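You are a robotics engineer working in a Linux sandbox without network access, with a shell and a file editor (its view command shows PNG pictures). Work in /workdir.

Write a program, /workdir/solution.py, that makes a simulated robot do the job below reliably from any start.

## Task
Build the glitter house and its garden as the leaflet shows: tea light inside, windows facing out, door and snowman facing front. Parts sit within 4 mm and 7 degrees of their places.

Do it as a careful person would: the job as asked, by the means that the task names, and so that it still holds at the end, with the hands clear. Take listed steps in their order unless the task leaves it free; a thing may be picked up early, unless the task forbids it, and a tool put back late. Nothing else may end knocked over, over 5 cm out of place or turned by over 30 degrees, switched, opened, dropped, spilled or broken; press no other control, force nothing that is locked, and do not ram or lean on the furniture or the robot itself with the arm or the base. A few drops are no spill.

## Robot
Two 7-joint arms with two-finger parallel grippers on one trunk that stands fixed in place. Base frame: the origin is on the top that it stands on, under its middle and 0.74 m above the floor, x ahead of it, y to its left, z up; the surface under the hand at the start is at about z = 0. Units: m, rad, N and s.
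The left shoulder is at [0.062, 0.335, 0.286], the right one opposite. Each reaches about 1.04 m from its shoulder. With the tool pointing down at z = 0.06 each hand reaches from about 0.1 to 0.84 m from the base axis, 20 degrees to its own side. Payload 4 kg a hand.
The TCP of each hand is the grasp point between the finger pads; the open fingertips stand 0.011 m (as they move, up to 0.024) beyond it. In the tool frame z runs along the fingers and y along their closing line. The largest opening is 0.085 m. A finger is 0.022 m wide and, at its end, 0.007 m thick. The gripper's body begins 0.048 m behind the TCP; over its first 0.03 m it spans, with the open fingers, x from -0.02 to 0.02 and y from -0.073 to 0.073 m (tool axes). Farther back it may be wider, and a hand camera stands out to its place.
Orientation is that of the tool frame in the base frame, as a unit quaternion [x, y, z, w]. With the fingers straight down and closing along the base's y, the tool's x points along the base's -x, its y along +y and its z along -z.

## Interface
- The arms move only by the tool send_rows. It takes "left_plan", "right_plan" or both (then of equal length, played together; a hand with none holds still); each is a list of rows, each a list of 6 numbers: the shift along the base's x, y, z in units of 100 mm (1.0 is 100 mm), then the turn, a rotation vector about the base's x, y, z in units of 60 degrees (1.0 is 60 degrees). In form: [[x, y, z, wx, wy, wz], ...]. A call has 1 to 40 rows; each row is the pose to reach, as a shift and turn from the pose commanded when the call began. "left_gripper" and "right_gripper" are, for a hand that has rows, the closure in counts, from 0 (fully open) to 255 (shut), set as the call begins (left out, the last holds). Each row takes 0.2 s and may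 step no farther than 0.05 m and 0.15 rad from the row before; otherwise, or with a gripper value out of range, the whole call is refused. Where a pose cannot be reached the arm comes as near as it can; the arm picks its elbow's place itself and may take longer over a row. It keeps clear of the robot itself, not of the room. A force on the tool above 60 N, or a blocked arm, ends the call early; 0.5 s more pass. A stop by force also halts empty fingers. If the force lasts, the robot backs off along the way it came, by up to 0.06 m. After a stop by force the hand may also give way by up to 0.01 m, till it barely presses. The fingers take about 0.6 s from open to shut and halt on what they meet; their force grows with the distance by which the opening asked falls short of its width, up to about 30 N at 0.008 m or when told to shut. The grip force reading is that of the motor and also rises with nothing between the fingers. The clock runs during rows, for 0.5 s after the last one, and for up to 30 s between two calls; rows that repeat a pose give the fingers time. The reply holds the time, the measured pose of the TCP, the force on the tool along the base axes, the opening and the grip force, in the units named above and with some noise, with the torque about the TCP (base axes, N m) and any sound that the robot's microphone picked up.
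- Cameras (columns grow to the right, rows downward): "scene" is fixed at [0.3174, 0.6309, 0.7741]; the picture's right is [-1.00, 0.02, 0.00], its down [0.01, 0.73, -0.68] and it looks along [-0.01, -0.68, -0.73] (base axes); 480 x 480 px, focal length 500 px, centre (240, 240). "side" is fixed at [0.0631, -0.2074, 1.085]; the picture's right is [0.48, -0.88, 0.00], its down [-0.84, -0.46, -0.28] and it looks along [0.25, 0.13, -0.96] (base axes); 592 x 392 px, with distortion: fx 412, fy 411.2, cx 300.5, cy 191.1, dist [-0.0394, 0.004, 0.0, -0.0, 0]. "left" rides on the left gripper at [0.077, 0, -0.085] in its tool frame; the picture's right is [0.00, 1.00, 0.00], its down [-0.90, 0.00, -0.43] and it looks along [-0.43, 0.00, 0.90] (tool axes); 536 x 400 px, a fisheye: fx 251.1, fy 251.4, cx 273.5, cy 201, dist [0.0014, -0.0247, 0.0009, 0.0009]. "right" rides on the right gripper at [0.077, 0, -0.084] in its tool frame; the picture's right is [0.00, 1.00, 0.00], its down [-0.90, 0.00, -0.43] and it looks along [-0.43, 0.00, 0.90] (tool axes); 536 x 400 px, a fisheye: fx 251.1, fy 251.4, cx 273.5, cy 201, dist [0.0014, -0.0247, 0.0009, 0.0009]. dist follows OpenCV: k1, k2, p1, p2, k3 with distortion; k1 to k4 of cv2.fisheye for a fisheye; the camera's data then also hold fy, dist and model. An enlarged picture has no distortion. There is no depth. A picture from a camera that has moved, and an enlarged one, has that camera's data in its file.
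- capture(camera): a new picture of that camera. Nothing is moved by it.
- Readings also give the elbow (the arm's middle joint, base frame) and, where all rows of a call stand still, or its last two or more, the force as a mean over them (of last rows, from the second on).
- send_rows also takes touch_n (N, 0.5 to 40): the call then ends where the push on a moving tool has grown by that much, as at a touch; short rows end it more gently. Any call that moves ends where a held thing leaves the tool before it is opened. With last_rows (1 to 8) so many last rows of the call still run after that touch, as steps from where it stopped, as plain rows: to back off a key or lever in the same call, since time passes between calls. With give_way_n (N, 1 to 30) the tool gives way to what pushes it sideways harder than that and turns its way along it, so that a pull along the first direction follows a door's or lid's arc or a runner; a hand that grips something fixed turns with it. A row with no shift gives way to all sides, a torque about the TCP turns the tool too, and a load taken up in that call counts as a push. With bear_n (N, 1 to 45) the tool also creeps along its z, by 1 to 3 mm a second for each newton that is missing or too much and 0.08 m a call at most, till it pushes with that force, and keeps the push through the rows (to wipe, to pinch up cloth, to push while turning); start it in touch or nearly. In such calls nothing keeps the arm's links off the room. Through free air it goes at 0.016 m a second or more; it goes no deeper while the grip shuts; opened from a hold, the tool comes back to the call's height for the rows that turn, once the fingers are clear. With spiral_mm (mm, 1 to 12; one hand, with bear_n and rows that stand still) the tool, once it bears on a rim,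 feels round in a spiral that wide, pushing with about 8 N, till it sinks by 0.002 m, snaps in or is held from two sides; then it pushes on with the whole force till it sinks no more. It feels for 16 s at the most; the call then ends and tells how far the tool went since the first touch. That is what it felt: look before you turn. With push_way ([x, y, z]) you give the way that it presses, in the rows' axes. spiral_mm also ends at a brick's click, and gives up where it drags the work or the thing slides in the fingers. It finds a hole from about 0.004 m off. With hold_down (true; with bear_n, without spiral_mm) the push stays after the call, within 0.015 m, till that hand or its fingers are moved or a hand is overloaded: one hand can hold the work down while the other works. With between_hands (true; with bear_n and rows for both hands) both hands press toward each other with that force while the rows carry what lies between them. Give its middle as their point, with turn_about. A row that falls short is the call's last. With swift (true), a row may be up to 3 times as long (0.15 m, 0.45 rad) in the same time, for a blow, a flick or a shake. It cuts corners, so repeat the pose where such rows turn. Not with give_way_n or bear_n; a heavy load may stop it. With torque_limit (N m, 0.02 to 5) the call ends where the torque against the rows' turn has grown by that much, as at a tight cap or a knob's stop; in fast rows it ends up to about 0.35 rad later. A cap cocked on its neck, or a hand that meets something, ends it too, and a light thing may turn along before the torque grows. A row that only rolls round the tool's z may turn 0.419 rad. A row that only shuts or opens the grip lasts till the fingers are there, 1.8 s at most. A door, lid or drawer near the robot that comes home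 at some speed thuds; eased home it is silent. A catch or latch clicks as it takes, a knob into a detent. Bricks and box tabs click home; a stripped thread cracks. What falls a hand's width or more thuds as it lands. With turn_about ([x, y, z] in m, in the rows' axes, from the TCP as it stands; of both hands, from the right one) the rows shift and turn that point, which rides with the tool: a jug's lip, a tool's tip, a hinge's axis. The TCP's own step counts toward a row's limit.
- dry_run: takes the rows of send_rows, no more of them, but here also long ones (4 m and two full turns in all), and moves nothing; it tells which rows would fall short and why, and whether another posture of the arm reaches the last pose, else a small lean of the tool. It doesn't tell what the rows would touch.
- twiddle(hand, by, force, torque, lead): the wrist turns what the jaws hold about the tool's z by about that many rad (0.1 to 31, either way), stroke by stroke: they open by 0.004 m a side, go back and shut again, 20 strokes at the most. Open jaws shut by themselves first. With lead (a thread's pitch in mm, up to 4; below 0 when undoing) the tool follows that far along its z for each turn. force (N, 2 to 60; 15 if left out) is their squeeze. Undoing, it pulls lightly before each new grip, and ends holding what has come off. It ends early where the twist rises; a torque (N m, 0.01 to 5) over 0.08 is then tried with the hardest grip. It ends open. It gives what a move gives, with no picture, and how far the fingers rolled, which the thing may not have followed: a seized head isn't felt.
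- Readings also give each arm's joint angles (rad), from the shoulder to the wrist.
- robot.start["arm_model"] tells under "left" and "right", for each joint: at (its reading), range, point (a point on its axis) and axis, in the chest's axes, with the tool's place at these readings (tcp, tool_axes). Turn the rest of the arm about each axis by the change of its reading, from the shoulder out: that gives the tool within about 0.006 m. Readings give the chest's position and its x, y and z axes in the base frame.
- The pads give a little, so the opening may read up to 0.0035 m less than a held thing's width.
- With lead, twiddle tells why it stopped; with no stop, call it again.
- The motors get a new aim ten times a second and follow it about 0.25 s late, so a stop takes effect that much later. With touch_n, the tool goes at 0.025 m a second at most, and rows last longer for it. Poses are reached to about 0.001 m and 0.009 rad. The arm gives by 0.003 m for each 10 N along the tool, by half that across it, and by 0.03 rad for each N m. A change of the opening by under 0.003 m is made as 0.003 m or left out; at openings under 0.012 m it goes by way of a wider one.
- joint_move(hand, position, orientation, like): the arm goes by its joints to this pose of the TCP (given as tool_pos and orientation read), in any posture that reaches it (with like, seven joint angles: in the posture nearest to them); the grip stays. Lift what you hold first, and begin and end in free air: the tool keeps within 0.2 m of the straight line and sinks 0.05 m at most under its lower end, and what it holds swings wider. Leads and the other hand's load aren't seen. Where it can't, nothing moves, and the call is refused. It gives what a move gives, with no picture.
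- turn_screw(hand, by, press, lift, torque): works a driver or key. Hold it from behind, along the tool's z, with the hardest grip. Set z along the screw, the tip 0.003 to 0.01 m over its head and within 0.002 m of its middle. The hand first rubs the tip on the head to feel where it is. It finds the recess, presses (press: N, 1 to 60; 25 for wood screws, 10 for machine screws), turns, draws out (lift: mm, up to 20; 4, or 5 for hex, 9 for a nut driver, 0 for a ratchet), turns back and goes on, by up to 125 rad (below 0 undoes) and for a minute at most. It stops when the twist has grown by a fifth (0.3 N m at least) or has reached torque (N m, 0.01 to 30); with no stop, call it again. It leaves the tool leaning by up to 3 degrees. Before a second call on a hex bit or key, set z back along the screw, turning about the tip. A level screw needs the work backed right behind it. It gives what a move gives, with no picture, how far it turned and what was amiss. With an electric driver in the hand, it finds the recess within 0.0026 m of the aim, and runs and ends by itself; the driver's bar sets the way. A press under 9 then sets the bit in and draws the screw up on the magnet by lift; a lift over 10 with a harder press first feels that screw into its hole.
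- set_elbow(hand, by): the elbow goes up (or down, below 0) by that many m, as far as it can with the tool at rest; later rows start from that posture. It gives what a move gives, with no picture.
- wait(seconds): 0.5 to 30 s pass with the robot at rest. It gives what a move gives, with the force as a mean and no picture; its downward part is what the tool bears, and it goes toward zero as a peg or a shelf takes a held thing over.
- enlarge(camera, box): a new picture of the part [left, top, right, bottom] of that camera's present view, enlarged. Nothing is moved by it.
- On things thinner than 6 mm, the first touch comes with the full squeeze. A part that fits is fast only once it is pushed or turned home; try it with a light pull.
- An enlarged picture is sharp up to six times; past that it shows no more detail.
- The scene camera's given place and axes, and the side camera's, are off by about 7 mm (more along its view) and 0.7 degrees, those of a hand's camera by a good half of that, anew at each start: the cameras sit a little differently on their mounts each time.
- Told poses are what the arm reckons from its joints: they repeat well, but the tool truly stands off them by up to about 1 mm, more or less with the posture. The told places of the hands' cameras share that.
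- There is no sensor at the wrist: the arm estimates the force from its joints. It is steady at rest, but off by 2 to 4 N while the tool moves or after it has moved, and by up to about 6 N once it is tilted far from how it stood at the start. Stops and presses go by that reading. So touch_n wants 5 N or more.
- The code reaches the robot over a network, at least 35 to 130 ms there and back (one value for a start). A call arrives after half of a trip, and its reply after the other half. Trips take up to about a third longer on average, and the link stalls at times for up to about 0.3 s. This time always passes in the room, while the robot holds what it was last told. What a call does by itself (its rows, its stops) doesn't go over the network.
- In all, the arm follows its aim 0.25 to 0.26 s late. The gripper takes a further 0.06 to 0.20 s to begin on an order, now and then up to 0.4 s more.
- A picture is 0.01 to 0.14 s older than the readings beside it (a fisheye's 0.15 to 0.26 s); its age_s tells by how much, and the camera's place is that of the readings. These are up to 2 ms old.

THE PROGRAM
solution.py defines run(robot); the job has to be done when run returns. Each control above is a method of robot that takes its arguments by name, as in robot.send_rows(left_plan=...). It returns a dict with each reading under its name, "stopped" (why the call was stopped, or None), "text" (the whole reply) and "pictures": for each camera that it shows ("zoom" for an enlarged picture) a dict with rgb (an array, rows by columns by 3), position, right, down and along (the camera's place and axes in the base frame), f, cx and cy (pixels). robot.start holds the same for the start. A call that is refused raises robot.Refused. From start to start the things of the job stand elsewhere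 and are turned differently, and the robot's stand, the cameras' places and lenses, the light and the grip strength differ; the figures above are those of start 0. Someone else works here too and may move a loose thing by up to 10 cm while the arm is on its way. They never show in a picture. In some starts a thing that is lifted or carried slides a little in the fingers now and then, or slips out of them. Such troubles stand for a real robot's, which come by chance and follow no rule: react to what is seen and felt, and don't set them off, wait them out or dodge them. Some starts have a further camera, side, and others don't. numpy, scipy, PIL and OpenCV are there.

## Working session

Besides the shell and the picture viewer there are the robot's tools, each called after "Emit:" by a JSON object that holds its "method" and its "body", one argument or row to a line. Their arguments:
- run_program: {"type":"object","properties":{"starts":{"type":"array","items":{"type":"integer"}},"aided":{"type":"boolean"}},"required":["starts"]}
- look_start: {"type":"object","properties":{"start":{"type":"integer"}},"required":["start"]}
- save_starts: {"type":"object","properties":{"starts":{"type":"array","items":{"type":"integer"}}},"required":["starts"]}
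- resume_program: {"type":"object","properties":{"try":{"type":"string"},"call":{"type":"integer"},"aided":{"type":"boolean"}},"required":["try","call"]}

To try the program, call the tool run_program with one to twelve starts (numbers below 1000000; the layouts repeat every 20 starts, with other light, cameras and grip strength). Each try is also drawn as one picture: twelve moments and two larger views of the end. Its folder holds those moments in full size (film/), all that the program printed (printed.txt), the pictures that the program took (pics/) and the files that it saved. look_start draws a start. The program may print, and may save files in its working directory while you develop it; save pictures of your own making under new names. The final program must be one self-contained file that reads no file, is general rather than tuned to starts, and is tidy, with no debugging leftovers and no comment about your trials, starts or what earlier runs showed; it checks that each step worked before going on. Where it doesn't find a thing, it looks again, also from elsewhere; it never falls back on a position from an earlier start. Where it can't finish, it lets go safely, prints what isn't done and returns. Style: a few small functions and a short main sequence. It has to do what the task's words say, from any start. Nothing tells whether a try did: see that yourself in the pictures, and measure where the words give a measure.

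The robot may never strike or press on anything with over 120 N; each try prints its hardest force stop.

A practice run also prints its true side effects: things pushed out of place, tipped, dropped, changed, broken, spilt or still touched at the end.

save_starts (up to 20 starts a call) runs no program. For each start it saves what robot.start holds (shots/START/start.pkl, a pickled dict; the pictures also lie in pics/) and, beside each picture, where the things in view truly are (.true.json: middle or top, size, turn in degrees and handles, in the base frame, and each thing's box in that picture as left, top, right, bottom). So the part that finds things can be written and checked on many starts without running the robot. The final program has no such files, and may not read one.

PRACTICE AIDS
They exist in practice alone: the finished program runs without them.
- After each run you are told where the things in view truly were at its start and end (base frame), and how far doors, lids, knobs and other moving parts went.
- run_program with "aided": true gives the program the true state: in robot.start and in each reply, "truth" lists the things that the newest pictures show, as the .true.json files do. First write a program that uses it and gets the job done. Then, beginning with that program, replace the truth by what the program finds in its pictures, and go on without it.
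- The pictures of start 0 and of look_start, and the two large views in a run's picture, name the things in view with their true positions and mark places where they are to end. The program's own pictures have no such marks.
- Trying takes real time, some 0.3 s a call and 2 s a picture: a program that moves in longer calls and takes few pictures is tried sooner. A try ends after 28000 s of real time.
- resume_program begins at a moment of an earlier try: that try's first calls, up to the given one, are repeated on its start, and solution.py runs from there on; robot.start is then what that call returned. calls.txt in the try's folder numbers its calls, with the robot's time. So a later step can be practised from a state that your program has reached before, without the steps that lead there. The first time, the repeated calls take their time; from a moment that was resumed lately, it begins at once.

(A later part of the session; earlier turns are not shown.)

```bash
cd /workdir; cmp solution.py /tmp/solution_056.py && echo same; python3 -m py_compile solution.py && echo compiles; wc -l solution.py; grep -nE "open\(|pickle|np\.load|imread|truth|imwrite" solution.py | head
```

```text
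same
compiles
1999 solution.py
1637:    def into_the_open(self):
```

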